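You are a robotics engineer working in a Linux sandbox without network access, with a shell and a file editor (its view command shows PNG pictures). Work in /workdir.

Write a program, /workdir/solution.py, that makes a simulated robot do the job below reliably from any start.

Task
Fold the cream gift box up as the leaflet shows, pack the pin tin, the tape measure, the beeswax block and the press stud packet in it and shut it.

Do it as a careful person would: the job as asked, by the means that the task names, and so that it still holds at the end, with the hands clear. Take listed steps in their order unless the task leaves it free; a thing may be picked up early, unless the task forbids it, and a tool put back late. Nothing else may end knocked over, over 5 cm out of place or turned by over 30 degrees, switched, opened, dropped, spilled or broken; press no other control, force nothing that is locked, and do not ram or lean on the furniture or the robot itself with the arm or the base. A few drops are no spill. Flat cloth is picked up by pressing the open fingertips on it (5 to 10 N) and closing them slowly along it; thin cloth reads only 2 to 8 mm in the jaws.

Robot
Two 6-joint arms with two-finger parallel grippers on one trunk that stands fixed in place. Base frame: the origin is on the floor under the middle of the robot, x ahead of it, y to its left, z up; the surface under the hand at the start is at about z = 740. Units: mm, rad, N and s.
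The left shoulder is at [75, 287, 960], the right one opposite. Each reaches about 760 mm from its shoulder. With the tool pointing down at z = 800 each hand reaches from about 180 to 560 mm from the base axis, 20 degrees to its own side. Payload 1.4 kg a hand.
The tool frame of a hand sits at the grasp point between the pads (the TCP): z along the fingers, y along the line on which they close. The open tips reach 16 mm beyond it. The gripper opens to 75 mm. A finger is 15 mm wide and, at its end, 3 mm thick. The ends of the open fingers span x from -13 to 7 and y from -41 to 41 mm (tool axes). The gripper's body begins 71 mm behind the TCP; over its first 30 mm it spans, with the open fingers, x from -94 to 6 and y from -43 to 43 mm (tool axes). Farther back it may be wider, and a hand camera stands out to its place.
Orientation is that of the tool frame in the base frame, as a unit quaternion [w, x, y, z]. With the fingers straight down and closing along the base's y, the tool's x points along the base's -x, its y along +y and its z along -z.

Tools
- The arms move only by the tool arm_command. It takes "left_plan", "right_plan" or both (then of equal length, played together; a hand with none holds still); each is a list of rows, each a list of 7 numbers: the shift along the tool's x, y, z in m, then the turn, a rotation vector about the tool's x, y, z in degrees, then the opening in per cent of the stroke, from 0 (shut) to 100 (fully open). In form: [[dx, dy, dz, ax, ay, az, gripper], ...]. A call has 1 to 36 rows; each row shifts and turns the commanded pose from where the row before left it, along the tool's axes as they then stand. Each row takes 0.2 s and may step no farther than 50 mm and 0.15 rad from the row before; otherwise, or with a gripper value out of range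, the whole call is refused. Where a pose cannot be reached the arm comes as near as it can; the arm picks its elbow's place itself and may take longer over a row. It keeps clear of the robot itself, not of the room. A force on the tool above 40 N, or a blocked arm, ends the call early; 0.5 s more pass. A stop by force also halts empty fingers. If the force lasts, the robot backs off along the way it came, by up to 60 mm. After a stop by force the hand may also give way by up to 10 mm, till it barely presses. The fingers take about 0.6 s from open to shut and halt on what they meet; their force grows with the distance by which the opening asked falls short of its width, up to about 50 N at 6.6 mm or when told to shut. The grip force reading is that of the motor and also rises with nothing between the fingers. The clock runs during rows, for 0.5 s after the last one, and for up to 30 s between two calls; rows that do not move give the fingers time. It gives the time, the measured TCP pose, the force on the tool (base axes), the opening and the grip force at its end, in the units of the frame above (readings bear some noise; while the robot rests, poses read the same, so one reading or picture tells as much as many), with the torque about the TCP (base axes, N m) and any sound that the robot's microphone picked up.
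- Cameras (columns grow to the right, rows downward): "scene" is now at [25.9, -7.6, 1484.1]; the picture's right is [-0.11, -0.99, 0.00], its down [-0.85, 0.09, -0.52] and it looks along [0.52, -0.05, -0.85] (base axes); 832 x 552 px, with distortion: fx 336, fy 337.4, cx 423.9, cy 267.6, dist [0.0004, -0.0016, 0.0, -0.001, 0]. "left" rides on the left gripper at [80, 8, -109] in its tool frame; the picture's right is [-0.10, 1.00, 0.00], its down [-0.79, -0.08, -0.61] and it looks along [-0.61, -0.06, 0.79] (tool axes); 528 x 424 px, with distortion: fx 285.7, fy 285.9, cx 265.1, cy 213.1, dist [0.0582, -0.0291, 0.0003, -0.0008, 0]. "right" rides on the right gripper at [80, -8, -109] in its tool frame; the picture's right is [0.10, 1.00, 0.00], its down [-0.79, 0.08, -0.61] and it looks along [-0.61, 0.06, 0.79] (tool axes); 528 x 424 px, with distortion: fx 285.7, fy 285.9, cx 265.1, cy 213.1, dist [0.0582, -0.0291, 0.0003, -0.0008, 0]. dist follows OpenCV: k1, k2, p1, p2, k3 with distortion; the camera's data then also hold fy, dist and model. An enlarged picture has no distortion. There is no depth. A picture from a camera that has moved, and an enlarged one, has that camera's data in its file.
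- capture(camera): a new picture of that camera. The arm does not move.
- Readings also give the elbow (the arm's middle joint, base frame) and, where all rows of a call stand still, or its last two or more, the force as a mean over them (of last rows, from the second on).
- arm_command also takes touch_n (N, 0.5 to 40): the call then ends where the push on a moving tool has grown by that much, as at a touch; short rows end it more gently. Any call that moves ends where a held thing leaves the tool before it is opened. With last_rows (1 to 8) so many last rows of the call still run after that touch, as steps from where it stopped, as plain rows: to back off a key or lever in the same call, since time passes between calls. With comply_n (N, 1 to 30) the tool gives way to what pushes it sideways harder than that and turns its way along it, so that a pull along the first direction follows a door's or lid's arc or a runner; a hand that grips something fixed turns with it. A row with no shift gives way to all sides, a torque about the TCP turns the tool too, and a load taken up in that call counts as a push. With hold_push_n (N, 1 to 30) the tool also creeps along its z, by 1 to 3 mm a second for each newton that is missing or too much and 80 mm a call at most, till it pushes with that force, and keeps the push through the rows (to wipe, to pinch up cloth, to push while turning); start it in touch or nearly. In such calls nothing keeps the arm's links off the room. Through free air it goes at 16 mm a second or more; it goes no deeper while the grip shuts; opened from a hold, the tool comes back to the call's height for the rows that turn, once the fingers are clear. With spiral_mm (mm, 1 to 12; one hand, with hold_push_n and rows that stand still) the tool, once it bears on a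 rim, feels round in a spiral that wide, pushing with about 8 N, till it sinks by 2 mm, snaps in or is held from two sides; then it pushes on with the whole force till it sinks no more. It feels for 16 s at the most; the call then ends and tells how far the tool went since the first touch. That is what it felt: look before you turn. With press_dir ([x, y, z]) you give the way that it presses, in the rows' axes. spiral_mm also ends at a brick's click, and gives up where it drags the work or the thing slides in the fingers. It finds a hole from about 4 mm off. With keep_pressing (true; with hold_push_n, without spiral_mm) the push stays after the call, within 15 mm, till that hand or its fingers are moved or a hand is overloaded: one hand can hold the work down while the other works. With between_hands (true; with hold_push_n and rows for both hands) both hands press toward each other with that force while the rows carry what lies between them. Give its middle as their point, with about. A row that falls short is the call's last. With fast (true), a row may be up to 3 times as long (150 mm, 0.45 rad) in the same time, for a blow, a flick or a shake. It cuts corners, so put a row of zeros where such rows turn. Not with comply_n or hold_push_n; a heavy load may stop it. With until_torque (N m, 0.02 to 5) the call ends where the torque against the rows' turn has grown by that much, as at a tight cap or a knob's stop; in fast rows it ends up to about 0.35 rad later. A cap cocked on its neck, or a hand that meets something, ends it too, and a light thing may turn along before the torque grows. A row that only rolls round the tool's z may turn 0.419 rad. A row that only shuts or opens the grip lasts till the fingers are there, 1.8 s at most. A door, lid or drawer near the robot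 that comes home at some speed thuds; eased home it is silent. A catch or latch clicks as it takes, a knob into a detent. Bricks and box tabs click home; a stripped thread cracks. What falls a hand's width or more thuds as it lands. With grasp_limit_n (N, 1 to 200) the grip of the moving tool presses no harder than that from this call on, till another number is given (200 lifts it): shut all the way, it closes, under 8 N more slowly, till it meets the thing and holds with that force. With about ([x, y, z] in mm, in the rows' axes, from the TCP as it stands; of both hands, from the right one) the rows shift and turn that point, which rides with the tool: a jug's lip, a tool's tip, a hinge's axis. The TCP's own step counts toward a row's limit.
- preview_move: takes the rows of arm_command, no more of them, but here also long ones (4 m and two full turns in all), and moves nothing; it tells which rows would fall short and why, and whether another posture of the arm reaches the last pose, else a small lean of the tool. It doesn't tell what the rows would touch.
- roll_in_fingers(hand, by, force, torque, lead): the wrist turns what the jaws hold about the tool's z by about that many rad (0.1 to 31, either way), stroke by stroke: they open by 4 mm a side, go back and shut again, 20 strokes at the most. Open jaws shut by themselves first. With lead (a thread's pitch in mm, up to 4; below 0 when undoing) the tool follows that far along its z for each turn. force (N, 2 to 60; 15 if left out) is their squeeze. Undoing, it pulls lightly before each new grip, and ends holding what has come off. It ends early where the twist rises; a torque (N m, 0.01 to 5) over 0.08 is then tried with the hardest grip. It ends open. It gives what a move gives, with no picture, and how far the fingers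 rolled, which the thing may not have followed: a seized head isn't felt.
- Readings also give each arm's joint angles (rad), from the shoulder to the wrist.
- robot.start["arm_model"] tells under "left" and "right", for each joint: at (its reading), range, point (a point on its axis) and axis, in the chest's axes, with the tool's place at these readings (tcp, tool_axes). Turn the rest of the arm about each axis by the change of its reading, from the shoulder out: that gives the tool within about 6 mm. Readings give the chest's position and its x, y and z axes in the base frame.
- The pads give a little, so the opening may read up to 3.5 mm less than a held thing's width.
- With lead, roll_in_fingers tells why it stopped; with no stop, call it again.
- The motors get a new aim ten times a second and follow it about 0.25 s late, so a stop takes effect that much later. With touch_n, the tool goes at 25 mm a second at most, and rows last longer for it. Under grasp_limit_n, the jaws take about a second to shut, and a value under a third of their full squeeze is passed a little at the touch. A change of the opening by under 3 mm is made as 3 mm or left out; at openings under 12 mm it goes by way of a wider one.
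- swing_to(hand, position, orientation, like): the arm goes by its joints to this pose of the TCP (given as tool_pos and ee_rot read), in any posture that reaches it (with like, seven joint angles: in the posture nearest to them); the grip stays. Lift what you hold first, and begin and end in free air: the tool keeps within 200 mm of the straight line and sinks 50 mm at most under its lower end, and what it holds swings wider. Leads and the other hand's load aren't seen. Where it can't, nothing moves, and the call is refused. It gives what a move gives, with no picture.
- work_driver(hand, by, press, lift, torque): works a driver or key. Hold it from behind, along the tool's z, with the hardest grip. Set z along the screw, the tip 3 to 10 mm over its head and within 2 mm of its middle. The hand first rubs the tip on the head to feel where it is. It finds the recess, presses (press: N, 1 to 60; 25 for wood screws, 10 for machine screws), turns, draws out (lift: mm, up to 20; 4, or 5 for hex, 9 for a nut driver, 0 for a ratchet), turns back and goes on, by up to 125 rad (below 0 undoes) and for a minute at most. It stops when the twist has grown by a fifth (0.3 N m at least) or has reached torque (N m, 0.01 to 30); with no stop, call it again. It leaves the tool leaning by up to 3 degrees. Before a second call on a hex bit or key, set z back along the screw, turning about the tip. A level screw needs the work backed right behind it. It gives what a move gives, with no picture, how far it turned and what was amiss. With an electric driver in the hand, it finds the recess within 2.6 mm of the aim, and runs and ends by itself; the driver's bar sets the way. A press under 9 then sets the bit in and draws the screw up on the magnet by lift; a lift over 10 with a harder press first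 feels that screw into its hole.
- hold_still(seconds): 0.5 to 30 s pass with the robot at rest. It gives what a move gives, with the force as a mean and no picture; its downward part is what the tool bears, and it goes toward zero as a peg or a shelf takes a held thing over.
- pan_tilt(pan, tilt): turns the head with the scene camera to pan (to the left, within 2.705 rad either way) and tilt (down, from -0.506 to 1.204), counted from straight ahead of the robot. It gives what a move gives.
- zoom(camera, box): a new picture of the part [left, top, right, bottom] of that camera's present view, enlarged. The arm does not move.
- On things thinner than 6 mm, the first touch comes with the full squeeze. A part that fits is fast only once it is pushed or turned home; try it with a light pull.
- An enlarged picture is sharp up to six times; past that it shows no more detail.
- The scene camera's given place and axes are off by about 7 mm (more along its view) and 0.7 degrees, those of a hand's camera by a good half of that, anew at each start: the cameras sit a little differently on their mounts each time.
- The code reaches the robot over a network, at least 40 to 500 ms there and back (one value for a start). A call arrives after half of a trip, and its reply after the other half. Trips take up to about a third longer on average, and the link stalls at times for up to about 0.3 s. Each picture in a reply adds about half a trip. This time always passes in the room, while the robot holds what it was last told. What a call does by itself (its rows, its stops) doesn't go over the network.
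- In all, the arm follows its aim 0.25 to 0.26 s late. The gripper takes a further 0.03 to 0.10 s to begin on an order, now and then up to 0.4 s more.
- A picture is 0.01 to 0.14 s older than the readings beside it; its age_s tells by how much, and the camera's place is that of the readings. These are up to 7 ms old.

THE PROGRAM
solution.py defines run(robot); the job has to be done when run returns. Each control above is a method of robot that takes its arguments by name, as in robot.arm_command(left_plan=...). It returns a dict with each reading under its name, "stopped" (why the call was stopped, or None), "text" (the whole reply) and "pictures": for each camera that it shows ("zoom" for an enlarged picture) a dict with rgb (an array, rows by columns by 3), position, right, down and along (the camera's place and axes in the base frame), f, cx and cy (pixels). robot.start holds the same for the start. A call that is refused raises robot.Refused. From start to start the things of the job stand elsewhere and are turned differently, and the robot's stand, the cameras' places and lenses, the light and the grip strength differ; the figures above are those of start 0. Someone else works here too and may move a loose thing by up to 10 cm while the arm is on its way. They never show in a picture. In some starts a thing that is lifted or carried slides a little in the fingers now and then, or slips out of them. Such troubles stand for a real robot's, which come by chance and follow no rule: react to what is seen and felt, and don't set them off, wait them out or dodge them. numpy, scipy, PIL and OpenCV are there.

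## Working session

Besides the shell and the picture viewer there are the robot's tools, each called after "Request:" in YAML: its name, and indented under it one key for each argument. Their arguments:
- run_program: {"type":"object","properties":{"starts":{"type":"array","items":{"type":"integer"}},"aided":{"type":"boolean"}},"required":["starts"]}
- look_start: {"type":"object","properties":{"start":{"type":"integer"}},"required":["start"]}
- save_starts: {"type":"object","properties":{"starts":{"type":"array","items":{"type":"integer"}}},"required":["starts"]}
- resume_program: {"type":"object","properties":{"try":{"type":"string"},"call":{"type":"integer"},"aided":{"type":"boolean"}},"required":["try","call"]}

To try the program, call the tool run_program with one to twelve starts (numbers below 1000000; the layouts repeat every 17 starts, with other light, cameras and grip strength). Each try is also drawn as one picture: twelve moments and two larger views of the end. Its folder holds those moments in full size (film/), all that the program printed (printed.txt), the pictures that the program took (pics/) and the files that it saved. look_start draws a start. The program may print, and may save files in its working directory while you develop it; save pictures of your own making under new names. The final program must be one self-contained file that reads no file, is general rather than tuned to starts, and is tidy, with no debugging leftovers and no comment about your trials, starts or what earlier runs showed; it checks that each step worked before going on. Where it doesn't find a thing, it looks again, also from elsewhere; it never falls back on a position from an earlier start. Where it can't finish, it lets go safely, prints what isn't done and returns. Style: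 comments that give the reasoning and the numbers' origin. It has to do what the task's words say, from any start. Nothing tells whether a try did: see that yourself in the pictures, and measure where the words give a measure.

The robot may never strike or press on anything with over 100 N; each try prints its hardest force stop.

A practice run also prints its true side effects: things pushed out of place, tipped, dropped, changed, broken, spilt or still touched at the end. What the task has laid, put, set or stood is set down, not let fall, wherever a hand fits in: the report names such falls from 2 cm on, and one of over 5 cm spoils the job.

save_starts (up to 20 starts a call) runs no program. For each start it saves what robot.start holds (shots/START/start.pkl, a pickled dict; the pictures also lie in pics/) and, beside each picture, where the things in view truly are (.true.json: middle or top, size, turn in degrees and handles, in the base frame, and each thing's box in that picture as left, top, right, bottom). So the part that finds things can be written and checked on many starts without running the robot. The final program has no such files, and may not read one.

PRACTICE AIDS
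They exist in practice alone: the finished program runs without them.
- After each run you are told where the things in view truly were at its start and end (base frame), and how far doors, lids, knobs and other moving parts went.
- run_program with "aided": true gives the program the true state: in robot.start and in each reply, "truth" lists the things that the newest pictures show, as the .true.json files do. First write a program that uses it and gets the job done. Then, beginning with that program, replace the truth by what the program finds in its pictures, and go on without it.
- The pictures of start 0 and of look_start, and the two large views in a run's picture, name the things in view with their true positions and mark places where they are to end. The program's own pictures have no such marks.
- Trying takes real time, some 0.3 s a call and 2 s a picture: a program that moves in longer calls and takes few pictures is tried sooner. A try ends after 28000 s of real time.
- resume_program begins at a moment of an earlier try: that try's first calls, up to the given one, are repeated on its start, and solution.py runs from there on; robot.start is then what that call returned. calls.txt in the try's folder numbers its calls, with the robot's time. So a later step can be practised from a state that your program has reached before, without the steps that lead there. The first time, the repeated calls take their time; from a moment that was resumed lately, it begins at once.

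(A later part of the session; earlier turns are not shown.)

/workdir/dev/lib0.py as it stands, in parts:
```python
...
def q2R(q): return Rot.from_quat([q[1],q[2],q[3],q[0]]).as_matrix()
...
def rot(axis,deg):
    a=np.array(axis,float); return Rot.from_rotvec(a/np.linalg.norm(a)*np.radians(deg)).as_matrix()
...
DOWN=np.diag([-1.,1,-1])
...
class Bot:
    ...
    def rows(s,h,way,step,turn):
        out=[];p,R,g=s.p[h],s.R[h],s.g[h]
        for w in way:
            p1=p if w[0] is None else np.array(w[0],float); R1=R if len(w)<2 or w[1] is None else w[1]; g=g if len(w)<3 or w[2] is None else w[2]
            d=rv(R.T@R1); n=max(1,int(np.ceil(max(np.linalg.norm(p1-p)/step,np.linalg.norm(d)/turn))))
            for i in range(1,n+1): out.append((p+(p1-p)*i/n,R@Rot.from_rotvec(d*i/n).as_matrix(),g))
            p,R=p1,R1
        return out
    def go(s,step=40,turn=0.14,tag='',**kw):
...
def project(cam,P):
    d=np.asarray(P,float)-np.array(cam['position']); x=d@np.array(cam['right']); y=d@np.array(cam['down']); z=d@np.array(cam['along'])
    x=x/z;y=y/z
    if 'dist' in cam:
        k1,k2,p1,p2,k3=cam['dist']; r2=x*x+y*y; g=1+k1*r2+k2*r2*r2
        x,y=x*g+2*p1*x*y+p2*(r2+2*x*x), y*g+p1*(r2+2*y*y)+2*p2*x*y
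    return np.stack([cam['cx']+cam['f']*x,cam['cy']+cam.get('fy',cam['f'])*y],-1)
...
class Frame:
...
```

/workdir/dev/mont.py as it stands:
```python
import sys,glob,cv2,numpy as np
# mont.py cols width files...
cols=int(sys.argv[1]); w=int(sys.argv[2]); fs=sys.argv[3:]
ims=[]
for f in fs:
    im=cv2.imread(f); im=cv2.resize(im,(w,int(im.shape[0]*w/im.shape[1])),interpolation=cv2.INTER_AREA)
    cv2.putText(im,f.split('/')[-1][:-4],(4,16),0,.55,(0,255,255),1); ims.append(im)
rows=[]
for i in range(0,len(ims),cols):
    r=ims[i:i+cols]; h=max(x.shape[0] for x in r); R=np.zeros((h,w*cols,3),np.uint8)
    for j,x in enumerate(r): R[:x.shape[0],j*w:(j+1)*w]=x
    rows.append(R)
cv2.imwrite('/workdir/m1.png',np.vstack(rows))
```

```bash
cd /workdir; sed -n 4,30p runs/006_start7/printed.txt | cut -c1-400; python3 dev/mont.py 3 530 $(ls runs/006_start7/pics/*.png | sed -n 4,9p)
```

```text
above t=3.7 l cmd [451.8 -90.6 833.1] err [-1.7  9.   5.6] ang [0.6 0.4 1. ] F [-7.2, 6.6, 0.7] w 0.0 40.6
above t=3.7 r cmd [ 295.8 -236.2  833.1] err [ 1.6 -1.2  4. ] ang [-0.4  0.2 -0.6] F [0.9, 3.4, 3.0] w 0.0 40.3
near t=5.7 l cmd [451.8 -90.6 763.1] err [ 5.9 -0.3 14.4] ang [-0.6 -0.8  1.1] F [1.1, 0.3, 2.7] w 0.0 41.4
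near t=5.7 r cmd [ 295.8 -236.2  763.1] err [ 1.5 -1.5  3.3] ang [-0.4 -0.2 -0.5] F [0.2, 0.7, 3.8] w 0.0 40.3
   >> [([467.0, -157.0, 741.0], -171.0, 0)] {}
down t=7.3 l cmd [451.8 -90.6 757.1] err [ 6.2 -1.4 13.9] ang [-0.7 -0.9  0.9] F [-0.5, 0.9, 3.3] w 0.0 40.8
down t=7.3 r cmd [ 295.8 -236.2  757.1] err [ 2.  -1.3  2. ] ang [-0.4 -0.2 -0.5] F [0.7, 0.5, 4.5] w 0.0 40.9
[ 6.2 57.5 18.1] [-173.1  -46.7    6. ]
down t=8.7 l cmd [451.8 -90.6 751.1] err [ 6.  -1.3 13.6] ang [-0.6 -0.7  0.9] F [-0.8, 1.0, 2.8] w 0.0 40.5
down t=8.7 r cmd [ 295.8 -236.2  751.1] err [ 2.1 -1.6  0.7] ang [-0.5  0.1 -0.5] F [1.1, 1.3, 4.1] w 0.0 40.7
[ 6.  57.7 11.7] [-173.2  -47.    -1.4]
down t=10.1 l cmd [451.8 -90.6 745.1] err [ 6.6 -2.3 15.3] ang [-0.8 -0.9  1. ] F [-0.4, 0.9, 3.7] w 0.0 40.5
down t=10.1 r cmd [ 295.8 -236.2  745.1] err [ 0.8 -1.2  1.3] ang [-0.4 -0.3 -0.4] F [-3.7, -1.3, 11.5] w 0.0 40.8
[ 6.4 56.6  7.5] [-174.3  -46.4   -6.7]
down t=11.4 l cmd [451.8 -90.6 739.1] err [ 8.2 -4.1 20.8] ang [-1.2 -1.4  0.9] F [-1.0, 0.9, 5.2] w 0.0 41.0
down t=11.4 r cmd [ 295.8 -236.2  745.1] err [ 0.8 -1.2  1.3] ang [-0.4 -0.3 -0.4] F [-3.4, -0.9, 10.4] w 0.0 41.6
[ 7.8 54.4  7.1] [-174.3  -46.4   -6.7]
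slide t=13.6 r cmd [ 310.6 -233.9  748.1] err [-13.3  -3.4  -1.6] ang [-0.2  0.9 -0.5] F [-15.5, -2.5, 16.2] w 0.0 41.1
[-173.8  -46.3   -6.7]
   >> [([468.0, -158.0, 741.0], -171.0, 0)] {}
slide t=15.4 r cmd [ 320.5 -232.3  748.1] err [-22.8  -4.6  -1.1] ang [-0.4  2.3 -0.3] F [-21.7, -5.7, 29.6] w 0.0 40.8
[-173.7  -46.    -6.4]
   >> [([468.0, -158.0, 741.0], -171.0, 0)] {}
slide t=16.6 r cmd [ 326.4 -231.4  748.1] err [-25.5  -5.4   0.3] ang [-0.4  2.1 -0.7] F [-0.4, -0.7, 1.9] w 0.0 0.0
     stopped in row 4 (right hand): the force on the tool passed its limit at 51 N (the readings are from after the stop); the commanded pose is now the measured one ['stops so far: 1, the hardest at 51 N', 'stopped in row 4 (right hand): the force on the tool passed its limit at 51 N (the readings are from after the stop); the commanded pose is now the measured one']
[-170.5  -46.4   -4.9]
   >> [([468.0, -158.0, 741.0], -171.0, 0)] {}
```

View /workdir/m1.png

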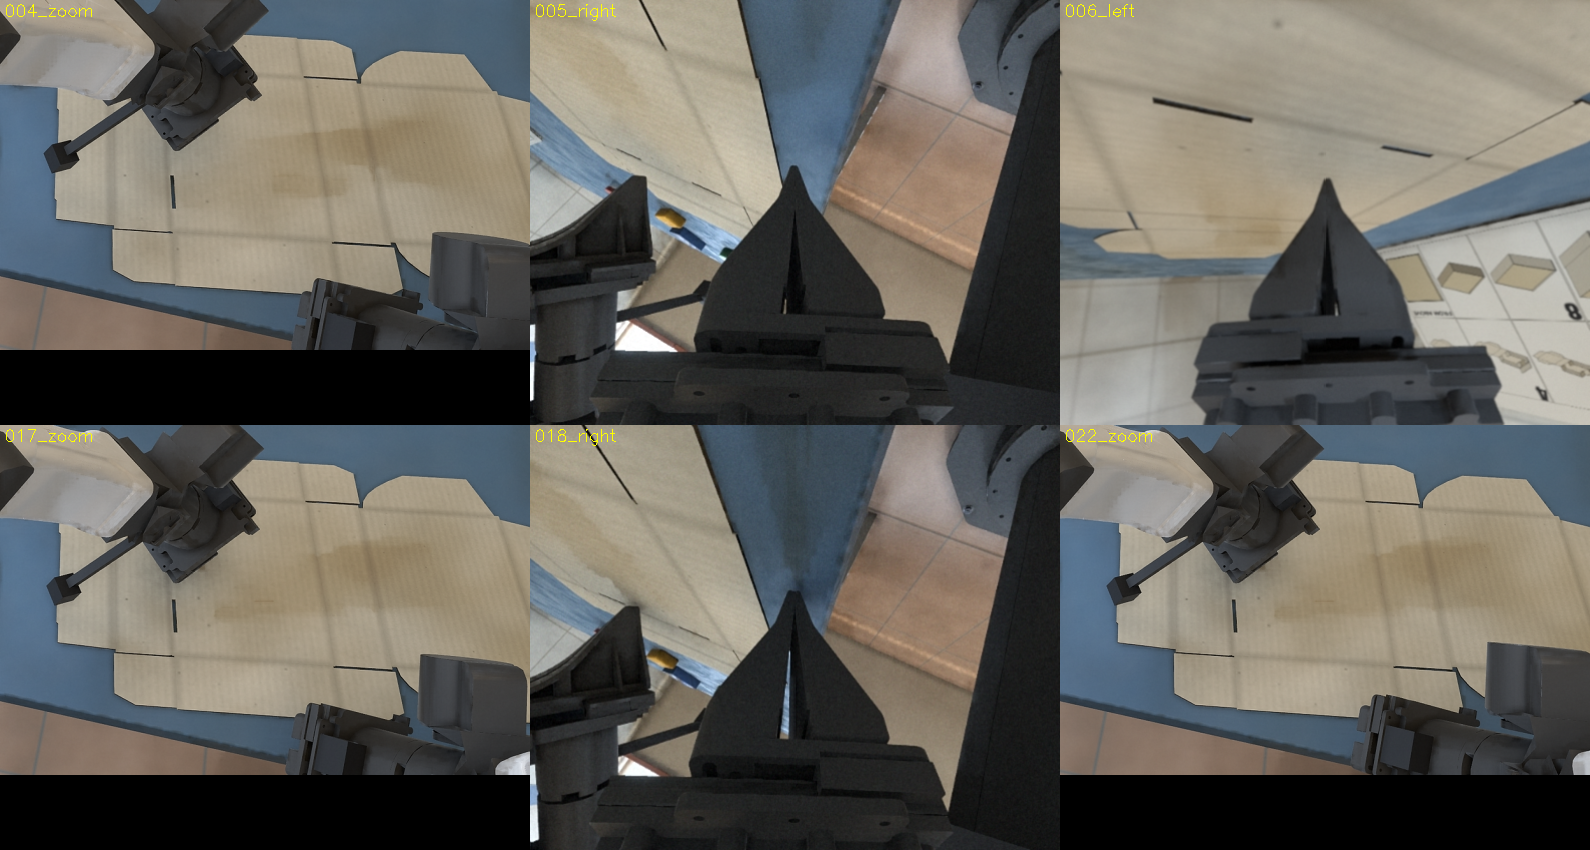

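```bash
cd /workdir
cat >> dev/lib0.py <<'EOF'
class Kin:
    def __init__(s,start,h):
        m=start['arm_model'][h]; k=[0,1,3,4,5,6]; s.k=k
        s.q0=np.array(m['at'])[k]; s.lim=np.array(m['range'])[k]; s.o=np.array(start['chest position'])
        s.pt=np.array(m['point'])[k]+s.o; s.ax=np.array(m['axis'])[k]; s.ax/=np.linalg.norm(s.ax,axis=1)[:,None]
        s.p0=np.array(m['tcp'])+s.o; s.R0=Rot.from_matrix(np.array(m['tool_axes']).T).as_matrix()
    def fk(s,q):
        R=np.eye(3); t=np.zeros(3); P=[];A=[]
        for i in range(6):
            P.append(R@s.pt[i]+t); A.append(R@s.ax[i])
            Ri=cv2.Rodrigues(s.ax[i]*(q[i]-s.q0[i]))[0]; t=t+R@(s.pt[i]-Ri@s.pt[i]); R=R@Ri
        p=R@s.p0+t; P=np.array(P);A=np.array(A)
        return p,R@s.R0,np.r_[np.cross(A,p-P).T,A.T],P
    def ik(s,p,R,q):
        q=np.array(q,float)
        for i in range(60):
            p1,R1,J,_=s.fk(q); e=np.r_[p-p1,cv2.Rodrigues(R@R1.T)[0].ravel()]
            W=np.r_[1,1,1,200,200,200.]; e=e*W; J=J*W[:,None]
            if np.abs(e).max()<0.01: break
            d=np.linalg.solve(J.T@J+25*np.eye(6),J.T@e); q+=d*min(1,0.4/np.abs(d).max())
        return q,np.abs(e).max()
EOF
cat > dev/e3.py <<'EOF'
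def run(robot):
    b=Bot(robot); F=Frame(robot.start); rng=np.random.default_rng(1); log=[]
    b.report=lambda *a:None
    def rec(h,tag,pic=False):
        L=b.last; d=dict(h=h,tag=tag,p=b.p[h].copy(),R=b.R[h].copy(),L={k:v for k,v in L.items() if k not in('truth',)})
        if pic: d['pic']=robot.capture(camera=h)['pictures'][h]
        log.append(d)
        if 'out of reach' in L['text'] or L['stopped']: print(L['text']); raise SystemExit
    try:
      for h,sg,o in (('right',-1,'left'),('left',1,'right')):
        b.go(**{o:[([330,-sg*380,980],DOWN)]})
        for i in range(14):
            P=np.r_[F.c[:2]+rng.uniform(-70,70,2)+[0,sg*40],rng.uniform(810,880)]
            d=P[:2]-[60,sg*300]; az=np.degrees(np.arctan2(d[1],d[0])); r=np.linalg.norm(d)
            lean=np.clip((r-380)/8,0,25)+rng.uniform(0,15)
            R=rot(rot(Z,az+rng.uniform(-30,30))@-Y,lean)@rot(Z,az+rng.uniform(-60,60))@DOWN
            b.go(**{h:[(P,R,100)]},step=[40,15][i%2]); rec(h,'end')
            b.go(**{h:[(None,)]*2}); rec(h,'still',True)
            for j in range(3):
                b.go(**{h:[(b.p[h]+rng.normal(0,12,3),rot(rng.normal(size=3),3)@b.R[h])]},step=8); rec(h,'small',j==2)
    finally:
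        pickle.dump(dict(start=robot.start,log=log),open('log.pkl','wb'))
EOF
cat dev/lib0.py dev/e3.py > solution.py
```

```text
(no output)
```

Request:
run_program:
  starts: [1,18]
  aided: true

```text
start 1: the program ran to its end; ended at 274 s after 198 calls; force stops 0; side effects: none; picture: runs/007_start1/film.png
truly, at the start (base frame, mm): cream gift box middle [390.0, -72.0, 741.0], turned -171.0 degrees; pin tin middle [363.0, 257.0, 749.0], turned -130.0 degrees; cream gift box inside top [390.0, -73.0, 742.0], turned -171.0 degrees; tape measure middle [277.0, 201.0, 750.0], turned 71.0 degrees; beeswax block middle [636.0, 234.0, 749.0], turned 78.0 degrees; press stud packet middle [453.0, 190.0, 749.0], turned 133.0 degrees; cream gift box right front ear middle [251.0, 14.0, 741.0], turned to -0.0 degrees (shut 90.0, open 0.0); cream gift box right side middle [268.0, -91.0, 741.0], turned to 0.0 degrees (shut 90.0, open 0.0); cream gift box front wall middle [373.0, 34.0, 741.0], turned to -0.0 degrees (shut 90.0, open 0.0); cream gift box inner wall middle [364.0, 93.0, 741.0], turned to -0.0 degrees (shut 90.0, open 0.0); cream gift box wall top middle [368.0, 64.0, 741.0], turned to -0.0 degrees (shut 90.0, open 0.0); cream gift box right back ear middle [285.0, -196.0, 741.0], turned to 0.0 degrees (shut 90.0, open 0.0); cream gift box back wall middle [407.0, -177.0, 741.0], turned to -0.0 degrees (shut 90.0, open 0.0); cream gift box left front ear middle [495.0, 53.0, 741.0], turned to -0.0 degrees (shut 90.0, open 0.0); cream gift box left side middle [512.0, -52.0, 741.0], turned to 0.0 degrees (shut 90.0, open 0.0); cream gift box right lid wing middle [311.0, -301.0, 741.0], turned to 0.0 degrees (shut 90.0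, open 0.0)
truly, at the end (base frame, mm): cream gift box middle [390.0, -72.0, 741.0], turned -171.0 degrees; pin tin middle [363.0, 257.0, 749.0], turned -130.0 degrees; cream gift box inside top [390.0, -73.0, 742.0], turned -171.0 degrees; tape measure middle [277.0, 201.0, 750.0], turned 71.0 degrees; beeswax block middle [636.0, 234.0, 749.0], turned 78.0 degrees; press stud packet middle [453.0, 190.0, 749.0], turned 133.0 degrees; cream gift box front wall middle [373.0, 34.0, 741.0], turned to -0.0 degrees (shut 90.0, open 0.0); cream gift box wall top middle [368.0, 64.0, 741.0], turned to -0.0 degrees (shut 90.0, open 0.0); cream gift box inner wall middle [364.0, 93.0, 741.0], turned to -0.0 degrees (shut 90.0, open 0.0); cream gift box left front ear middle [495.0, 53.0, 741.0], turned to -0.0 degrees (shut 90.0, open 0.0); cream gift box left side middle [512.0, -52.0, 741.0], turned to 0.0 degrees (shut 90.0, open 0.0); cream gift box right front ear middle [251.0, 14.0, 741.0], turned to -0.0 degrees (shut 90.0, open 0.0); cream gift box right side middle [268.0, -91.0, 741.0], turned to 0.0 degrees (shut 90.0, open 0.0); cream gift box back wall middle [407.0, -177.0, 741.0], turned to -0.0 degrees (shut 90.0, open 0.0); cream gift box left back ear middle [529.0, -157.0, 741.0], turned to 0.0 degrees (shut 90.0, open 0.0); cream gift box right back ear middle [285.0, -196.0, 741.0], turned to 0.0 degrees (shut 90.0, open 0.0)
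truly, parts that move: cream gift box right front ear turns from 90 (shut) to 0 (open) degrees: -0 at the start, -0 to -0 on the way, -0 at the end; cream gift box right side turns from 90 (shut) to 0 (open) degrees: 0 at the start, 0 to 0 on the way, 0 at the end; cream gift box front wall turns from 90 (shut) to 0 (open) degrees: -0 at the start, -0 to -0 on the way, -0 at the end; cream gift box inner wall turns from 90 (shut) to 0 (open) degrees: -0 at the start, -0 to -0 on the way, -0 at the end; cream gift box wall top turns from 90 (shut) to 0 (open) degrees: -0 at the start, -0 to -0 on the way, -0 at the end; cream gift box right back ear turns from 90 (shut) to 0 (open) degrees: 0 at the start, 0 to 0 on the way, 0 at the end; cream gift box back wall turns from 90 (shut) to 0 (open) degrees: -0 at the start, -0 to -0 on the way, -0 at the end; cream gift box left front ear turns from 90 (shut) to 0 (open) degrees: -0 at the start, -0 to -0 on the way, -0 at the end

start 18: the program ran to its end; ended at 217 s after 198 calls; force stops 0; side effects: none; picture: runs/007_start18/film.png
truly, at the start (base frame, mm): cream gift box middle [390.0, -72.0, 741.0], turned -171.0 degrees; pin tin middle [363.0, 257.0, 749.0], turned -130.0 degrees; cream gift box inside top [390.0, -73.0, 742.0], turned -171.0 degrees; tape measure middle [277.0, 201.0, 750.0], turned 71.0 degrees; beeswax block middle [636.0, 234.0, 749.0], turned 78.0 degrees; press stud packet middle [453.0, 190.0, 749.0], turned 133.0 degrees; cream gift box right front ear middle [251.0, 14.0, 741.0], turned to -0.0 degrees (shut 90.0, open 0.0); cream gift box right side middle [268.0, -91.0, 741.0], turned to 0.0 degrees (shut 90.0, open 0.0); cream gift box front wall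 middle [373.0, 34.0, 741.0], turned to -0.0 degrees (shut 90.0, open 0.0); cream gift box wall top middle [368.0, 64.0, 741.0], turned to -0.0 degrees (shut 90.0, open 0.0); cream gift box right back ear middle [285.0, -196.0, 741.0], turned to 0.0 degrees (shut 90.0, open 0.0); cream gift box inner wall middle [364.0, 93.0, 741.0], turned to -0.0 degrees (shut 90.0, open 0.0); cream gift box back wall middle [407.0, -177.0, 741.0], turned to -0.0 degrees (shut 90.0, open 0.0); cream gift box left front ear middle [495.0, 53.0, 741.0], turned to -0.0 degrees (shut 90.0, open 0.0); cream gift box left side middle [512.0, -52.0, 741.0], turned to 0.0 degrees (shut 90.0, open 0.0); cream gift box right lid wing middle [311.0, -301.0, 741.0], turned to 0.0 degrees (shut 90.0, open 0.0)
truly, at the end (base frame, mm): cream gift box middle [390.0, -72.0, 741.0], turned -171.0 degrees; pin tin middle [363.0, 257.0, 749.0], turned -130.0 degrees; cream gift box inside top [390.0, -73.0, 742.0], turned -171.0 degrees; tape measure middle [277.0, 201.0, 750.0], turned 71.0 degrees; beeswax block middle [636.0, 234.0, 749.0], turned 78.0 degrees; press stud packet middle [453.0, 190.0, 749.0], turned 133.0 degrees; cream gift box front wall middle [373.0, 34.0, 741.0], turned to -0.0 degrees (shut 90.0, open 0.0); cream gift box wall top middle [368.0, 64.0, 741.0], turned to -0.0 degrees (shut 90.0, open 0.0); cream gift box inner wall middle [364.0, 93.0, 741.0], turned to -0.0 degrees (shut 90.0, open 0.0); cream gift box left front ear middle [495.0, 53.0, 741.0], turned to -0.0 degrees (shut 90.0, open 0.0); cream gift box left side middle [512.0, -52.0, 741.0], turned to 0.0 degrees (shut 90.0, open 0.0); cream gift box right front ear middle [251.0, 14.0, 741.0], turned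 to -0.0 degrees (shut 90.0, open 0.0); cream gift box right side middle [268.0, -91.0, 741.0], turned to 0.0 degrees (shut 90.0, open 0.0); cream gift box back wall middle [407.0, -177.0, 741.0], turned to -0.0 degrees (shut 90.0, open 0.0); cream gift box left back ear middle [529.0, -157.0, 741.0], turned to 0.0 degrees (shut 90.0, open 0.0); cream gift box right back ear middle [285.0, -196.0, 741.0], turned to 0.0 degrees (shut 90.0, open 0.0)
truly, parts that move: cream gift box right front ear turns from 90 (shut) to 0 (open) degrees: -0 at the start, -0 to -0 on the way, -0 at the end; cream gift box right side turns from 90 (shut) to 0 (open) degrees: 0 at the start, 0 to 0 on the way, 0 at the end; cream gift box front wall turns from 90 (shut) to 0 (open) degrees: -0 at the start, -0 to -0 on the way, -0 at the end; cream gift box wall top turns from 90 (shut) to 0 (open) degrees: -0 at the start, -0 to -0 on the way, -0 at the end; cream gift box right back ear turns from 90 (shut) to 0 (open) degrees: 0 at the start, 0 to 0 on the way, 0 at the end; cream gift box inner wall turns from 90 (shut) to 0 (open) degrees: -0 at the start, -0 to -0 on the way, -0 at the end; cream gift box back wall turns from 90 (shut) to 0 (open) degrees: -0 at the start, -0 to -0 on the way, -0 at the end; cream gift box left front ear turns from 90 (shut) to 0 (open) degrees: -0 at the start, -0 to -0 on the way, -0 at the end
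```

```bash
cd /workdir; ls runs/007_start1; cat > dev/a3.py <<'EOF'
exec(open('/workdir/dev/lib0.py').read())
import matplotlib
EOF
python3 dev/a3.py 2>&1 | tail -1; cat > dev/a3.py <<'EOF'
exec(open('/workdir/dev/lib0.py').read())
import sys
for run in sys.argv[1:]:
  D=pickle.load(open(f'/workdir/runs/{run}/log.pkl','rb'))
  for h in ('right','left'):
    K=Kin(D['start'],h); E=[];T=[];DQ=[];fe=[];tags=[]; qp=None;Q=[]
    for d in D['log']:
        if d['h']!=h: continue
        L=d['L']; q=np.array(L[h+'_joint angles'])[K.k]; p,R,J,_=K.fk(q); fe.append(p-L[h+'_tool_pos'])
        qm,_=K.ik(np.array(L[h+'_tool_pos']),q2R(L[h+'_ee_rot']),q)
        qc,_=K.ik(d['p'],d['R'],q)
        tau=J[:3].T@np.array(L[h+'_contact_force'])/1000+J[3:].T@np.array(L[h+'_moment'])
        E.append(q-qc); T.append(tau); DQ.append(qc-qp if qp is not None else q*0); qp=qc; tags.append(d['tag']); Q.append(q)
    E,T,DQ,Q=map(np.array,(E,T,DQ,Q)); tags=np.array(tags)
    print(run,h,'fk err',np.abs(fe).max(0))
    m=tags=='small'
    for j in range(6):
        A=np.c_[E[:,j],np.ones(len(E))]; c=np.linalg.lstsq(A[tags!='end'],T[tags!='end',j],rcond=None)[0]
        up=m&(DQ[:,j]>0.025); dn=m&(DQ[:,j]<-0.025)
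        st=np.where(tags=='still')[0]; su=st[DQ[st-1,j]>0.05]; sd=st[DQ[st-1,j]<-0.05]
        f=lambda i:'%6.1f+-%4.1f'%(1000*E[i,j].mean(),1000*E[i,j].std()) if len(E[i,j]) else '     -      '
        print(j,'k %.1f b %.2f res %.2f'%(*c,(A@c-T[:,j])[tags!='end'].std()),'small up',f(up),'dn',f(dn),'| end up',f(su-1),'dn',f(sd-1),'| still up',f(su),'dn',f(sd))
EOF
python3 dev/a3.py 007_start1 007_start18
```

```text
calls.txt
film
film.png
log.pkl
pics
printed.txt
solution.py
ModuleNotFoundError: No module named 'matplotlib'
007_start1 right fk err [0.7 0.8 1. ]
0 k 31.1 b -0.04 res 0.27 small up   -5.9+- 1.6 dn    7.4+- 1.9 | end up   -7.3+- 0.5 dn    5.3+- 1.5 | still up   -5.5+- 2.0 dn    5.0+- 1.5
1 k -24.5 b 0.26 res 0.64 small up  -20.2+- 7.2 dn   26.6+- 7.9 | end up  -21.9+- 3.2 dn   27.8+- 2.6 | still up  -20.2+- 3.2 dn   24.3+- 2.4
2 k 120.3 b 0.19 res 0.87 small up  -16.0+- 5.7 dn   18.4+- 4.9 | end up  -17.6+- 3.4 dn   18.7+- 5.4 | still up  -13.0+- 1.9 dn   15.3+- 4.7
3 k -49.3 b 0.08 res 1.35 small up  -18.4+- 5.6 dn   21.6+- 6.2 | end up  -22.8+- 4.5 dn   29.4+- 6.2 | still up  -11.4+- 2.9 dn   13.6+- 3.3
4 k 3.4 b 0.01 res 0.14 small up  -13.9+- 4.2 dn   17.5+- 2.5 | end up  -15.1+- 0.0 dn   17.3+- 3.8 | still up  -11.1+- 0.0 dn   13.8+- 2.2
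5 k 6.4 b 0.03 res 0.14 small up  -15.6+- 2.9 dn   16.1+- 3.2 | end up  -45.3+- 5.1 dn   34.7+-13.7 | still up  -14.3+- 2.8 dn   10.2+- 2.0
007_start1 left fk err [0.7 1.  1.1]
0 k 51.7 b -0.00 res 0.38 small up   -6.3+- 2.0 dn    6.0+- 1.6 | end up   -6.4+- 1.6 dn    5.5+- 2.2 | still up   -5.0+- 1.9 dn    3.0+- 3.2
1 k -24.8 b 0.22 res 0.87 small up  -23.7+- 6.3 dn   28.2+- 6.9 | end up  -24.4+- 5.8 dn   29.8+- 2.4 | still up  -23.1+- 4.5 dn   27.5+- 3.0
2 k 125.9 b -0.20 res 0.91 small up  -16.3+- 5.0 dn   22.2+- 5.9 | end up  -18.7+- 2.6 dn   22.5+- 9.9 | still up  -13.3+- 3.8 dn   19.3+- 8.6
3 k -57.0 b 0.14 res 1.57 small up  -25.7+- 9.3 dn   22.9+- 5.0 | end up  -27.0+- 9.5 dn   30.6+-12.0 | still up  -12.7+- 3.0 dn   15.6+- 4.7
4 k 1.9 b 0.02 res 0.17 small up  -21.6+- 1.8 dn   15.3+- 4.4 | end up  -27.8+-11.0 dn   18.3+-11.9 | still up  -14.8+- 1.3 dn    6.9+- 2.8
5 k 4.9 b -0.01 res 0.17 small up  -12.8+- 3.2 dn   15.8+- 2.6 | end up  -31.6+-11.4 dn   41.5+-13.2 | still up   -7.2+- 1.8 dn    8.7+- 1.8
007_start18 right fk err [0.7 0.6 0.7]
0 k 28.0 b -0.05 res 0.30 small up   -5.1+- 1.5 dn    5.9+- 1.0 | end up   -5.7+- 0.8 dn    5.4+- 1.1 | still up   -3.7+- 1.9 dn    5.2+- 1.1
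1 k -24.8 b 0.12 res 0.58 small up  -21.6+- 7.0 dn   23.8+- 7.4 | end up  -22.7+- 4.6 dn   23.5+- 4.5 | still up  -19.6+- 3.1 dn   21.5+- 4.2
2 k 122.7 b -0.26 res 0.66 small up  -13.0+- 4.3 dn   21.8+- 6.0 | end up  -12.1+- 4.2 dn   20.8+- 7.1 | still up   -9.1+- 3.7 dn   17.4+- 5.1
3 k -54.6 b 0.07 res 1.28 small up  -18.3+- 5.1 dn   20.5+- 4.5 | end up  -21.4+- 6.7 dn   26.5+- 4.2 | still up  -10.6+- 2.5 dn   12.3+- 1.9
4 k 2.6 b 0.02 res 0.13 small up  -13.9+- 3.0 dn   17.1+- 2.7 | end up  -17.3+- 0.0 dn   17.2+- 2.7 | still up  -11.3+- 0.0 dn   11.5+- 1.4
5 k 6.1 b 0.02 res 0.14 small up  -16.2+- 3.4 dn   17.0+- 3.5 | end up  -37.9+- 4.5 dn   35.3+-12.5 | still up  -11.7+- 1.9 dn   10.1+- 2.6
007_start18 left fk err [0.7 0.8 0.9]
0 k 57.6 b 0.04 res 0.47 small up   -7.4+- 2.3 dn    4.9+- 1.9 | end up   -5.1+- 1.7 dn    3.1+- 2.5 | still up   -4.9+- 1.8 dn    2.3+- 3.4
1 k -25.3 b 0.34 res 0.91 small up  -23.0+- 6.0 dn   28.7+- 6.0 | end up  -21.5+- 3.6 dn   30.1+- 3.3 | still up  -20.0+- 3.0 dn   27.9+- 3.0
2 k 137.8 b 0.10 res 1.14 small up  -16.2+- 5.8 dn   18.9+- 5.1 | end up  -17.8+- 6.4 dn   16.8+- 6.3 | still up  -14.5+- 4.9 dn   13.8+- 5.1
3 k -53.6 b 0.14 res 1.67 small up  -23.1+- 7.9 dn   23.1+- 4.3 | end up  -27.5+-12.3 dn   27.6+- 9.2 | still up  -12.2+- 4.0 dn   16.4+- 3.2
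4 k 3.5 b 0.04 res 0.20 small up  -20.8+- 2.1 dn   15.6+- 4.6 | end up  -22.2+- 6.8 dn   15.7+- 6.7 | still up  -13.9+- 2.2 dn   10.1+- 2.8
5 k 4.1 b -0.01 res 0.16 small up  -13.7+- 1.5 dn   16.9+- 3.2 | end up  -27.8+-12.4 dn   36.9+-16.2 | still up   -7.0+- 2.8 dn   11.1+- 1.1
```

```bash
cd /workdir
cat > dev/vis0.py <<'EOF'
HALF=[(0,192.5),(35.5,192.5),(37,194.3),(68.5,194.3),(70,192.5),(90.5,192.5),(93,139.4),(93,134.6),(96,134.6),(97.5,136.3),(139.5,136.3),(149.5,116.5),(149.5,77.3),(151,77.3),(151,-77.3),(149.5,-77.3),(149.5,-116.5),(139.5,-136.3),(97.5,-136.3),(92.4,-138.5),(102,-140.5),(111,-146),(121,-157),(130,-171),(140,-191),(140,-263),(92.4,-281),(92.4,-286),(88,-286),(76,-333.5),(0,-333.5)]
OUT=np.array(HALF+[(-u,v) for u,v in HALF[::-1]],float)
def samples(poly,step=4):
    P=[];N=[]
    for a,b in zip(poly,np.roll(poly,-1,0)):
        L=np.linalg.norm(b-a)
        if L<8: continue
        t=(b-a)/L
        for s in np.arange(3,L-2.9,step): P.append(a+t*s); N.append([-t[1],t[0]])
    return np.array(P),np.array(N)
def moved(cam,x,piv):
    R=cv2.Rodrigues(np.array(x[3:],float))[0]; c=dict(cam)
    c['position']=piv+R@(cam['position']-piv)+x[:3]
    for k in('right','down','along'): c[k]=R@cam[k]
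    return c
def fit_cam(cam,c,psi,piv,dbg=None):
    P,N=samples(OUT); R=rot(Z,psi); P=np.c_[P,np.full(len(P),1.2)]@R.T+c; N=np.c_[N,0*N[:,0]]@R.T
    rgb=cv2.GaussianBlur(cam['rgb'].astype(np.float32),(0,0),0.7); S=rgb.sum(2)+20
    ch=(rgb[...,0]-rgb[...,2])/S; 
    x=np.zeros(6)
    for rng_,sig in ((40,10),(25,5),(12,2.5),(6,1),(4,.6),(4,.5)):
        cm=moved(cam,x,piv); z=(P-cm['position'])@cm['along']; u=project(cm,P); n=project(cm,P+np.cross(N,Z))-u; n=np.c_[n[:,1],-n[:,0]]; n/=np.linalg.norm(n,axis=1)[:,None]
        n*=np.sign(((project(cm,P+N)-u)*n).sum(1))[:,None]
        ray=(P-cm['position'])/z[:,None]
        ok=(z>30)&(np.linalg.norm(ray,axis=1)<1.6)&(u[:,0]>3)&(u[:,0]<rgb.shape[1]-4)&(u[:,1]>3)&(u[:,1]<rgb.shape[0]-4)
        t=np.arange(-rng_-3,rng_+3.1,.5); g=(u[:,None]+n[:,None]*t[None,:,None]).astype(np.float32)
        a=cv2.remap(ch,g[...,0],g[...,1],cv2.INTER_LINEAR,borderMode=cv2.BORDER_REPLICATE); s=cv2.remap(S,g[...,0],g[...,1],cv2.INTER_LINEAR,borderMode=cv2.BORDER_REPLICATE)
        r=cv2.remap(rgb[...,0].copy(),g[...,0],g[...,1],cv2.INTER_LINEAR,borderMode=cv2.BORDER_REPLICATE)
        d=(r[:,5:-7]-r[:,7:-5]); good=(a[:,:-12]>0.03)&(a[:,12:]<-0.04)&(s[:,12:]>0.3*s[:,:-12]); d=d*good
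        k=d[:,1:-1].argmax(1)+1; i=np.arange(len(k)); ok&=d[i,k]>8
        off=t[6:-6][k]+0.25*(d[i,k-1]-d[i,k+1])/np.minimum(-1e-3,d[i,k-1]-2*d[i,k]+d[i,k+1])
        tgt=u+n*off[:,None]
        for it in range(4):
            f=lambda x:((project(moved(cam,x,piv),P[ok])-tgt[ok])*n[ok]).sum(1)
            e=f(x); h=np.r_[[.1]*3,[1e-3]*3]; J=np.stack([(f(x+h*v)-e)/(h@v) for v in np.eye(6)],1)
            w=1/(1+(e/sig)**2)**2/sig**2; pr=1/np.r_[[10]*3,[.06]*3]**2*4
            H=J.T@(w[:,None]*J)+np.diag(pr); x=x-np.linalg.solve(H,J.T@(w*e)+pr*x)
    cm=moved(cam,x,piv)
    if dbg is not None:
        im=cam['rgb'][...,::-1].copy()
        for p,ee in zip(project(cm,P[ok]),e): cv2.circle(im,(int(round(p[0])),int(round(p[1]))),1,(0,255,0) if abs(ee)<1 else (0,0,255),-1)
        cv2.imwrite(dbg,im)
    return x,np.linalg.inv(H),(np.abs(e)<1).sum(),np.median(np.abs(e)),cm
EOF
cat > dev/a4.py <<'EOF'
exec(open('/workdir/dev/lib0.py').read()); exec(open('/workdir/dev/vis0.py').read())
import sys
for run in sys.argv[1:]:
  D=pickle.load(open(f'/workdir/runs/{run}/log.pkl','rb')); F=Frame(D['start']); out=[]
  for i,d in enumerate(D['log']):
    if 'pic' not in d: continue
    h=d['h']; L=d['L']; tip=np.array(L[h+'_tool_pos'])+q2R(L[h+'_ee_rot'])[:,2]*16
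    x,C,n,m,cm=fit_cam(d['pic'],F.c,F.psi,tip,f'/workdir/pics/f{i:03d}.png')
    if run.endswith('start1') and (i<36 or 70<i<105): print(i,h[0],x[:3],np.degrees(x[3:]),'sd',np.sqrt(np.diag(C))[:3],n,'%.2f'%m, np.round(np.array(L[h+'_joint angles'])[[0,1,3,4,5,6]],1))
    out.append((i,x,C,n,m))
  pickle.dump(out,open(f'/workdir/runs/{run}/fit.pkl','wb'))
EOF
python3 dev/a4.py 007_start18 007_start1; python3 dev/mont.py 4 400 $(ls pics/f*.png | awk 'NR%7==1')
```

```text
1 r [-8.5  3.   2.2] [ 0.7 -1.6  4.4] sd [1.6 3.2 0.9] 78 0.21 [0.7 0.6 1.7 0.5 1.6 0.2]
4 r [-7.4 -0.2  1.8] [ 0.8 -2.2  4.3] sd [0.5 0.6 0.3] 96 0.19 [0.7 0.5 1.8 0.4 1.6 0.1]
6 r [-5.4 -0.1  1.1] [ 1.5 -1.6  4.4] sd [1.2 0.4 1.1] 96 0.22 [ 0.6  0.7  1.5  0.8  1.7 -0.9]
9 r [-3.1 -2.5  0.2] [ 1.9 -1.4  4.1] sd [0.9 0.5 1. ] 75 0.19 [ 0.6  0.9  1.3  0.9  1.7 -0.8]
11 r [-5.2 -2.2  1.5] [ 1.2 -1.   4. ] sd [1.3 1.1 0.9] 107 0.16 [ 0.8  0.4  1.8  0.7  1.7 -0.6]
14 r [-6.7 -1.2  0.6] [ 1.2 -0.8  3.9] sd [1.1 1.4 1.2] 98 0.11 [ 0.9  0.4  1.8  0.7  1.7 -0.5]
16 r [-4.2  0.5  0.9] [ 1.8 -2.   4.3] sd [0.9 0.4 0.7] 128 0.20 [ 0.5  0.7  1.4  0.9  1.6 -0.8]
19 r [-5.1 -1.   1.4] [ 1.8 -1.9  3.7] sd [0.4 0.4 0.1] 122 0.20 [ 0.6  0.6  1.5  0.9  1.6 -0.7]
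21 r [-8.9  2.3  1.2] [ 1.1 -2.4  3.9] sd [0.3 0.4 0.2] 133 0.21 [0.6 0.4 1.9 0.6 1.5 0.1]
24 r [-9.   3.2  2. ] [ 1.7 -1.9  4.5] sd [0.5 0.6 0.4] 123 0.20 [0.7 0.4 1.8 0.7 1.6 0.2]
26 r [-8.3  6.1  1.2] [ 1. -2.  4.] sd [0.7 1.3 0.3] 99 0.18 [0.6 0.6 1.5 0.9 1.6 0.2]
29 r [-7.9  5.2  1.1] [ 1.  -1.4  3.8] sd [0.7 1.4 0.3] 105 0.18 [0.6 0.5 1.6 0.8 1.7 0.3]
31 r [-9.1  8.4  1.7] [ 0.3 -2.4  3.7] sd [0.5 1.1 0.8] 82 0.22 [0.5 0.5 1.8 0.6 1.6 0.6]
34 r [-8.7  8.4  3.3] [ 0.2 -1.8  3.8] sd [0.4 0.8 0.4] 105 0.21 [0.5 0.5 1.7 0.6 1.6 0.6]
71 l [-1.4 -6.6 -5.3] [ 0.6 -3.3 -2. ] sd [0.4 0.2 0.2] 176 0.17 [ 0.8  0.8  1.3  0.6  1.6 -0. ]
74 l [-2.3 -6.4 -6.2] [ 0.7 -3.  -2.1] sd [0.7 0.2 0.3] 142 0.18 [0.9 0.9 1.2 0.7 1.6 0. ]
76 l [-1.8 -6.7 -6. ] [ 0.7 -3.2 -2.2] sd [0.5 0.2 0.2] 165 0.17 [ 0.9  0.9  1.2  0.7  1.6 -0.2]
79 l [-4.1 -8.5 -4.6] [ 0.7 -3.4 -2.2] sd [0.4 0.2 0.2] 173 0.19 [ 0.9  0.8  1.1  0.7  1.6 -0.2]
81 l [-2.1 -6.2 -7. ] [ 0.2 -2.8 -2.4] sd [0.3 0.6 0.2] 164 0.17 [ 0.9  0.7  1.4  0.9  1.7 -0.2]
84 l [-1.4 -8.2 -6.2] [ 0.3 -3.2 -2.2] sd [0.3 1.2 0.4] 158 0.15 [ 1.   0.5  1.6  0.8  1.7 -0.1]
86 l [-4.8 -9.3 -4.7] [ 0.4 -3.3 -2.1] sd [0.1 0.3 0.2] 204 0.14 [0.9 0.6 1.7 0.4 1.6 0.7]
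89 l [-4.8 -9.5 -5.1] [ 0.5 -3.2 -2.1] sd [0.1 0.3 0.2] 194 0.15 [1.  0.6 1.6 0.5 1.7 0.8]
91 l [-4.3 -8.5 -6.8] [ 0.3 -3.4 -2.2] sd [0.1 0.3 0.2] 190 0.17 [0.9 0.8 1.2 0.8 1.6 0.2]
94 l [-3.6 -7.8 -6.1] [ 0.5 -3.3 -2.3] sd [0.3 0.2 0.2] 179 0.17 [0.9 0.9 1.2 0.8 1.6 0.1]
96 l [-2.6 -8.3 -7. ] [ 0.4 -2.9 -2.9] sd [0.6 0.7 0.6] 126 0.14 [0.8 0.7 1.3 0.9 1.6 0.9]
99 l [ 0.5 -6.6 -6.6] [ 0.3 -2.9 -2.6] sd [0.8 0.7 0.8] 130 0.12 [0.8 0.6 1.4 0.8 1.6 0.9]
101 l [-0.3 -5.4 -5. ] [ 0.7 -3.4 -1.8] sd [0.4 0.2 0.2] 159 0.16 [ 0.8  0.9  1.1  0.7  1.6 -0.3]
104 l [-0.6 -5.6 -5.2] [ 0.9 -3.4 -1.8] sd [0.4 0.2 0.2] 169 0.17 [ 0.8  0.8  1.4  0.6  1.6 -0.3]
```

View /workdir/m1.png

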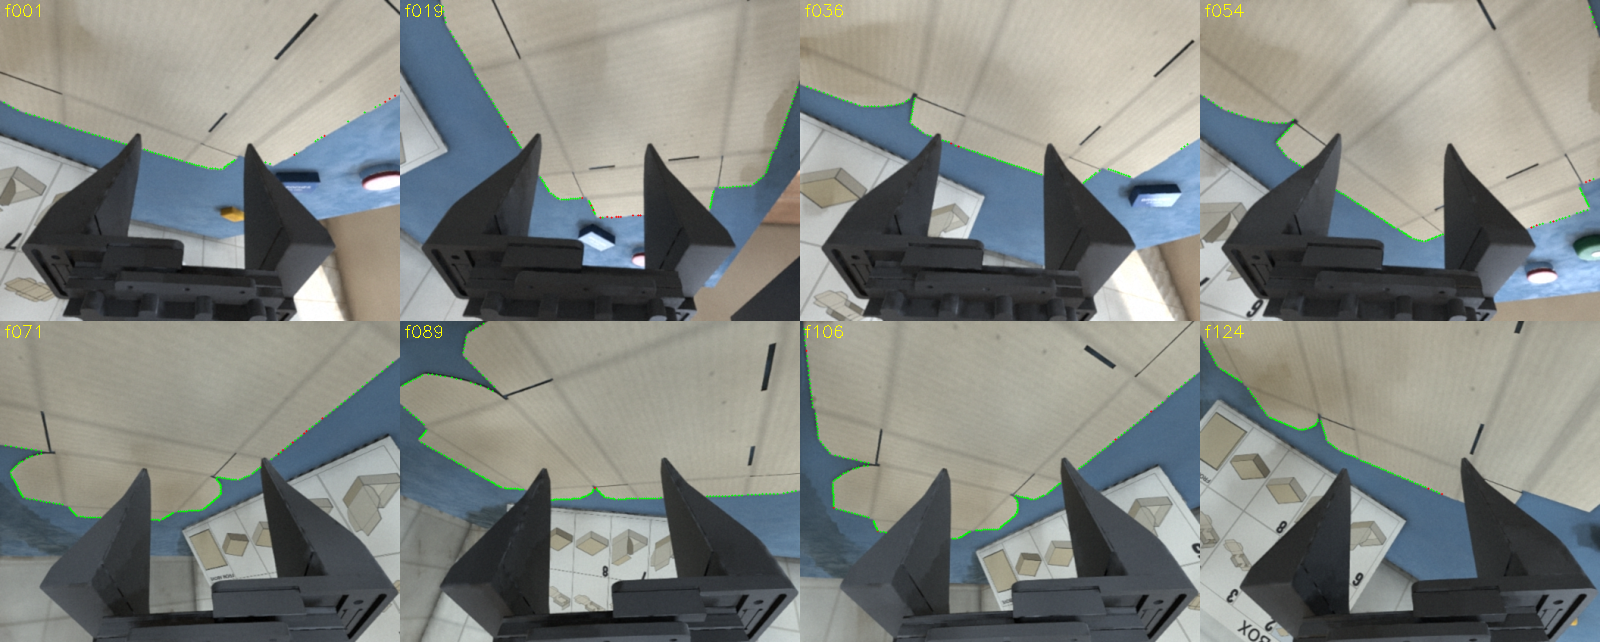

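```bash
cd /workdir; cat > dev/a5.py <<'EOF'
exec(open('/workdir/dev/lib0.py').read())
import sys
from scipy.optimize import least_squares
np.set_printoptions(precision=2)
def grav(K,q):
    p,R,J,P=K.fk(q); A=J[3:].T
    ms=[(1,1.5,(P[1]+P[2])/2),(2,1.0,(P[2]+P[3])/2),(3,.45,P[3]*.5+P[4]*.5),(4,.4,P[5]),(5,.7,p-R[:,2]*100-R[:,0]*40)]
    return np.array([sum(m*9.81e-3*(np.cross(c-P[j],-Z)@A[j]) for l,m,c in ms if l>=j) for j in range(6)])
for run in sys.argv[1:]:
  D=pickle.load(open(f'/workdir/runs/{run}/log.pkl','rb')); F=Frame(D['start']); fit=pickle.load(open(f'/workdir/runs/{run}/fit.pkl','rb'))
  for h in ('right','left'):
    K=Kin(D['start'],h); rows=[]
    for i,x,C,n,m in fit:
        d=D['log'][i]
        if d['h']!=h or n<60: continue
        L=d['L']; q=np.array(L[h+'_joint angles'])[K.k]; p,R,J,P=K.fk(q); tip=p+R[:,2]*16; A=J[3:].T
        Jt=np.r_[np.cross(A,tip-P).T,A.T]; c=d['pic']['position']
        M=np.zeros((6,6)); M[:3,:3]=R; M[3:,3:]=R; M[:3,3:]=np.cross(R.T,tip-c).T
        B=np.zeros((6,3)); B[0,0]=B[1,1]=1; B[:3,2]=np.cross(Z,tip-F.c); B[5,2]=1
        qc,_=K.ik(d['p'],d['R'],q); sg=np.clip((qc-q)/np.array([6,24,18,15,14,12])*1000,-1,1)
        g=grav(K,q)
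        rows.append((x,C,Jt,M,B,Jt*g,Jt*sg,Jt*np.tanh(g/.1)))
    for name,use in (('off',[2]),('off+mount+box',[2,3,4]),('+sag',[2,3,4,5]),('+back',[2,3,4,6]),('+sag+back',[2,3,4,5,6]),('+sag+gback',[2,3,4,5,7])):
        pri={2:[.03]*6,3:[3]*3+[.006]*3,4:[.4,.4,.005],5:[.003]*3+[.02]*3,6:[.005]*6,7:[.005]*6}
        pr=np.concatenate([pri[u] for u in use]); H=np.diag(1/pr**2); g=0
        As=[np.hstack([r[u] for u in use]) for r in rows]; Ws=[np.linalg.inv(r[1]*2+np.diag([.7**2]*3+[.003**2]*3)) for r in rows]
        for A,W,r in zip(As,Ws,rows): H=H+A.T@W@A; g=g+A.T@W@r[0]
        th=np.linalg.solve(H,g); E=np.array([r[0]-A@th for A,r in zip(As,rows)]); chi=np.mean([e@W@e for e,W in zip(E,Ws)])/6
        print(run[4:],h[0],name,'chi %.2f'%chi,'rms',np.sqrt((E[:,:3]**2).mean(0)),np.degrees(np.sqrt((E[:,3:]**2).mean(0))))
        if name=='+sag+back': print('    off',th[:6]*1000,'mount',th[6:9],'sag',th[15:21]*1000,'back',th[21:]*1000)
EOF
python3 dev/a5.py 007_start1 007_start18
```

```text
start1 r off chi 4.92 rms [1.28 4.01 1.77] [0.41 0.31 0.32]
start1 r off+mount+box chi 1.20 rms [0.8  1.3  1.02] [0.27 0.3  0.28]
start1 r +sag chi 1.09 rms [0.79 1.31 0.95] [0.28 0.27 0.28]
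start1 r +back chi 0.82 rms [0.77 0.99 1.01] [0.23 0.28 0.26]
start1 r +sag+back chi 0.70 rms [0.79 0.99 0.98] [0.23 0.25 0.26]
    off [  4.15 -45.56  35.03 -56.48 -19.04 -68.69] mount [ 6.09  5.52 -2.04] sag [ 0.    1.46  2.8   8.78 10.75 -0.49] back [-3.01 -0.94 -0.76 -0.94 -2.67 -0.7 ]
start1 r +sag+gback chi 1.09 rms [0.79 1.31 0.95] [0.28 0.27 0.28]
start1 l off chi 2.67 rms [1.6  1.91 1.85] [0.24 0.38 0.34]
start1 l off+mount+box chi 1.27 rms [1.37 1.74 1.39] [0.23 0.37 0.35]
start1 l +sag chi 1.18 rms [1.34 1.63 1.26] [0.22 0.38 0.34]
start1 l +back chi 0.71 rms [1.02 1.76 1.36] [0.24 0.38 0.29]
start1 l +sag+back chi 0.58 rms [0.97 1.64 1.14] [0.22 0.38 0.28]
    off [ 24.1  -22.24  23.97 -55.25  36.52 -36.28] mount [ 1.85 -2.36  1.46] sag [ 0.    1.59  0.9  -1.6   0.64  3.78] back [-3.28 -1.11 -0.29  0.26 -1.59 -0.92]
start1 l +sag+gback chi 1.16 rms [1.34 1.63 1.26] [0.22 0.37 0.34]
start18 r off chi 4.08 rms [2.48 2.57 1.4 ] [0.33 0.3  0.36]
start18 r off+mount+box chi 1.26 rms [1.31 1.66 0.95] [0.33 0.26 0.37]
start18 r +sag chi 1.16 rms [1.27 1.59 0.87] [0.33 0.25 0.37]
start18 r +back chi 0.87 rms [1.27 1.63 0.92] [0.3  0.25 0.34]
start18 r +sag+back chi 0.74 rms [1.22 1.55 0.88] [0.3  0.25 0.34]
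    off [  6.53 -34.61  30.38 -61.42 -15.54 -70.01] mount [0.42 6.34 0.32] sag [ 0.    0.99  3.85  6.93 -3.58 -0.9 ] back [-2.9  -0.86 -1.09 -1.54 -3.21 -0.99]
start18 r +sag+gback chi 1.16 rms [1.28 1.59 0.87] [0.33 0.25 0.37]
start18 l off chi 5.82 rms [3.26 2.89 1.81] [0.18 0.23 0.22]
start18 l off+mount+box chi 1.50 rms [1.12 1.45 1.13] [0.19 0.26 0.23]
start18 l +sag chi 1.43 rms [1.08 1.44 1.15] [0.19 0.23 0.22]
start18 l +back chi 0.87 rms [0.83 1.17 0.88] [0.19 0.24 0.2 ]
start18 l +sag+back chi 0.78 rms [0.78 1.13 0.93] [0.18 0.21 0.19]
    off [ 26.69 -20.95  15.46 -43.49  38.5  -30.68] mount [ 2.87  5.81 -8.59] sag [ 0.    1.18  1.54 -7.68 12.88  0.74] back [-3.18 -1.4   0.13 -1.43 -1.82 -1.59]
start18 l +sag+gback chi 1.43 rms [1.08 1.43 1.14] [0.2  0.23 0.22]
```

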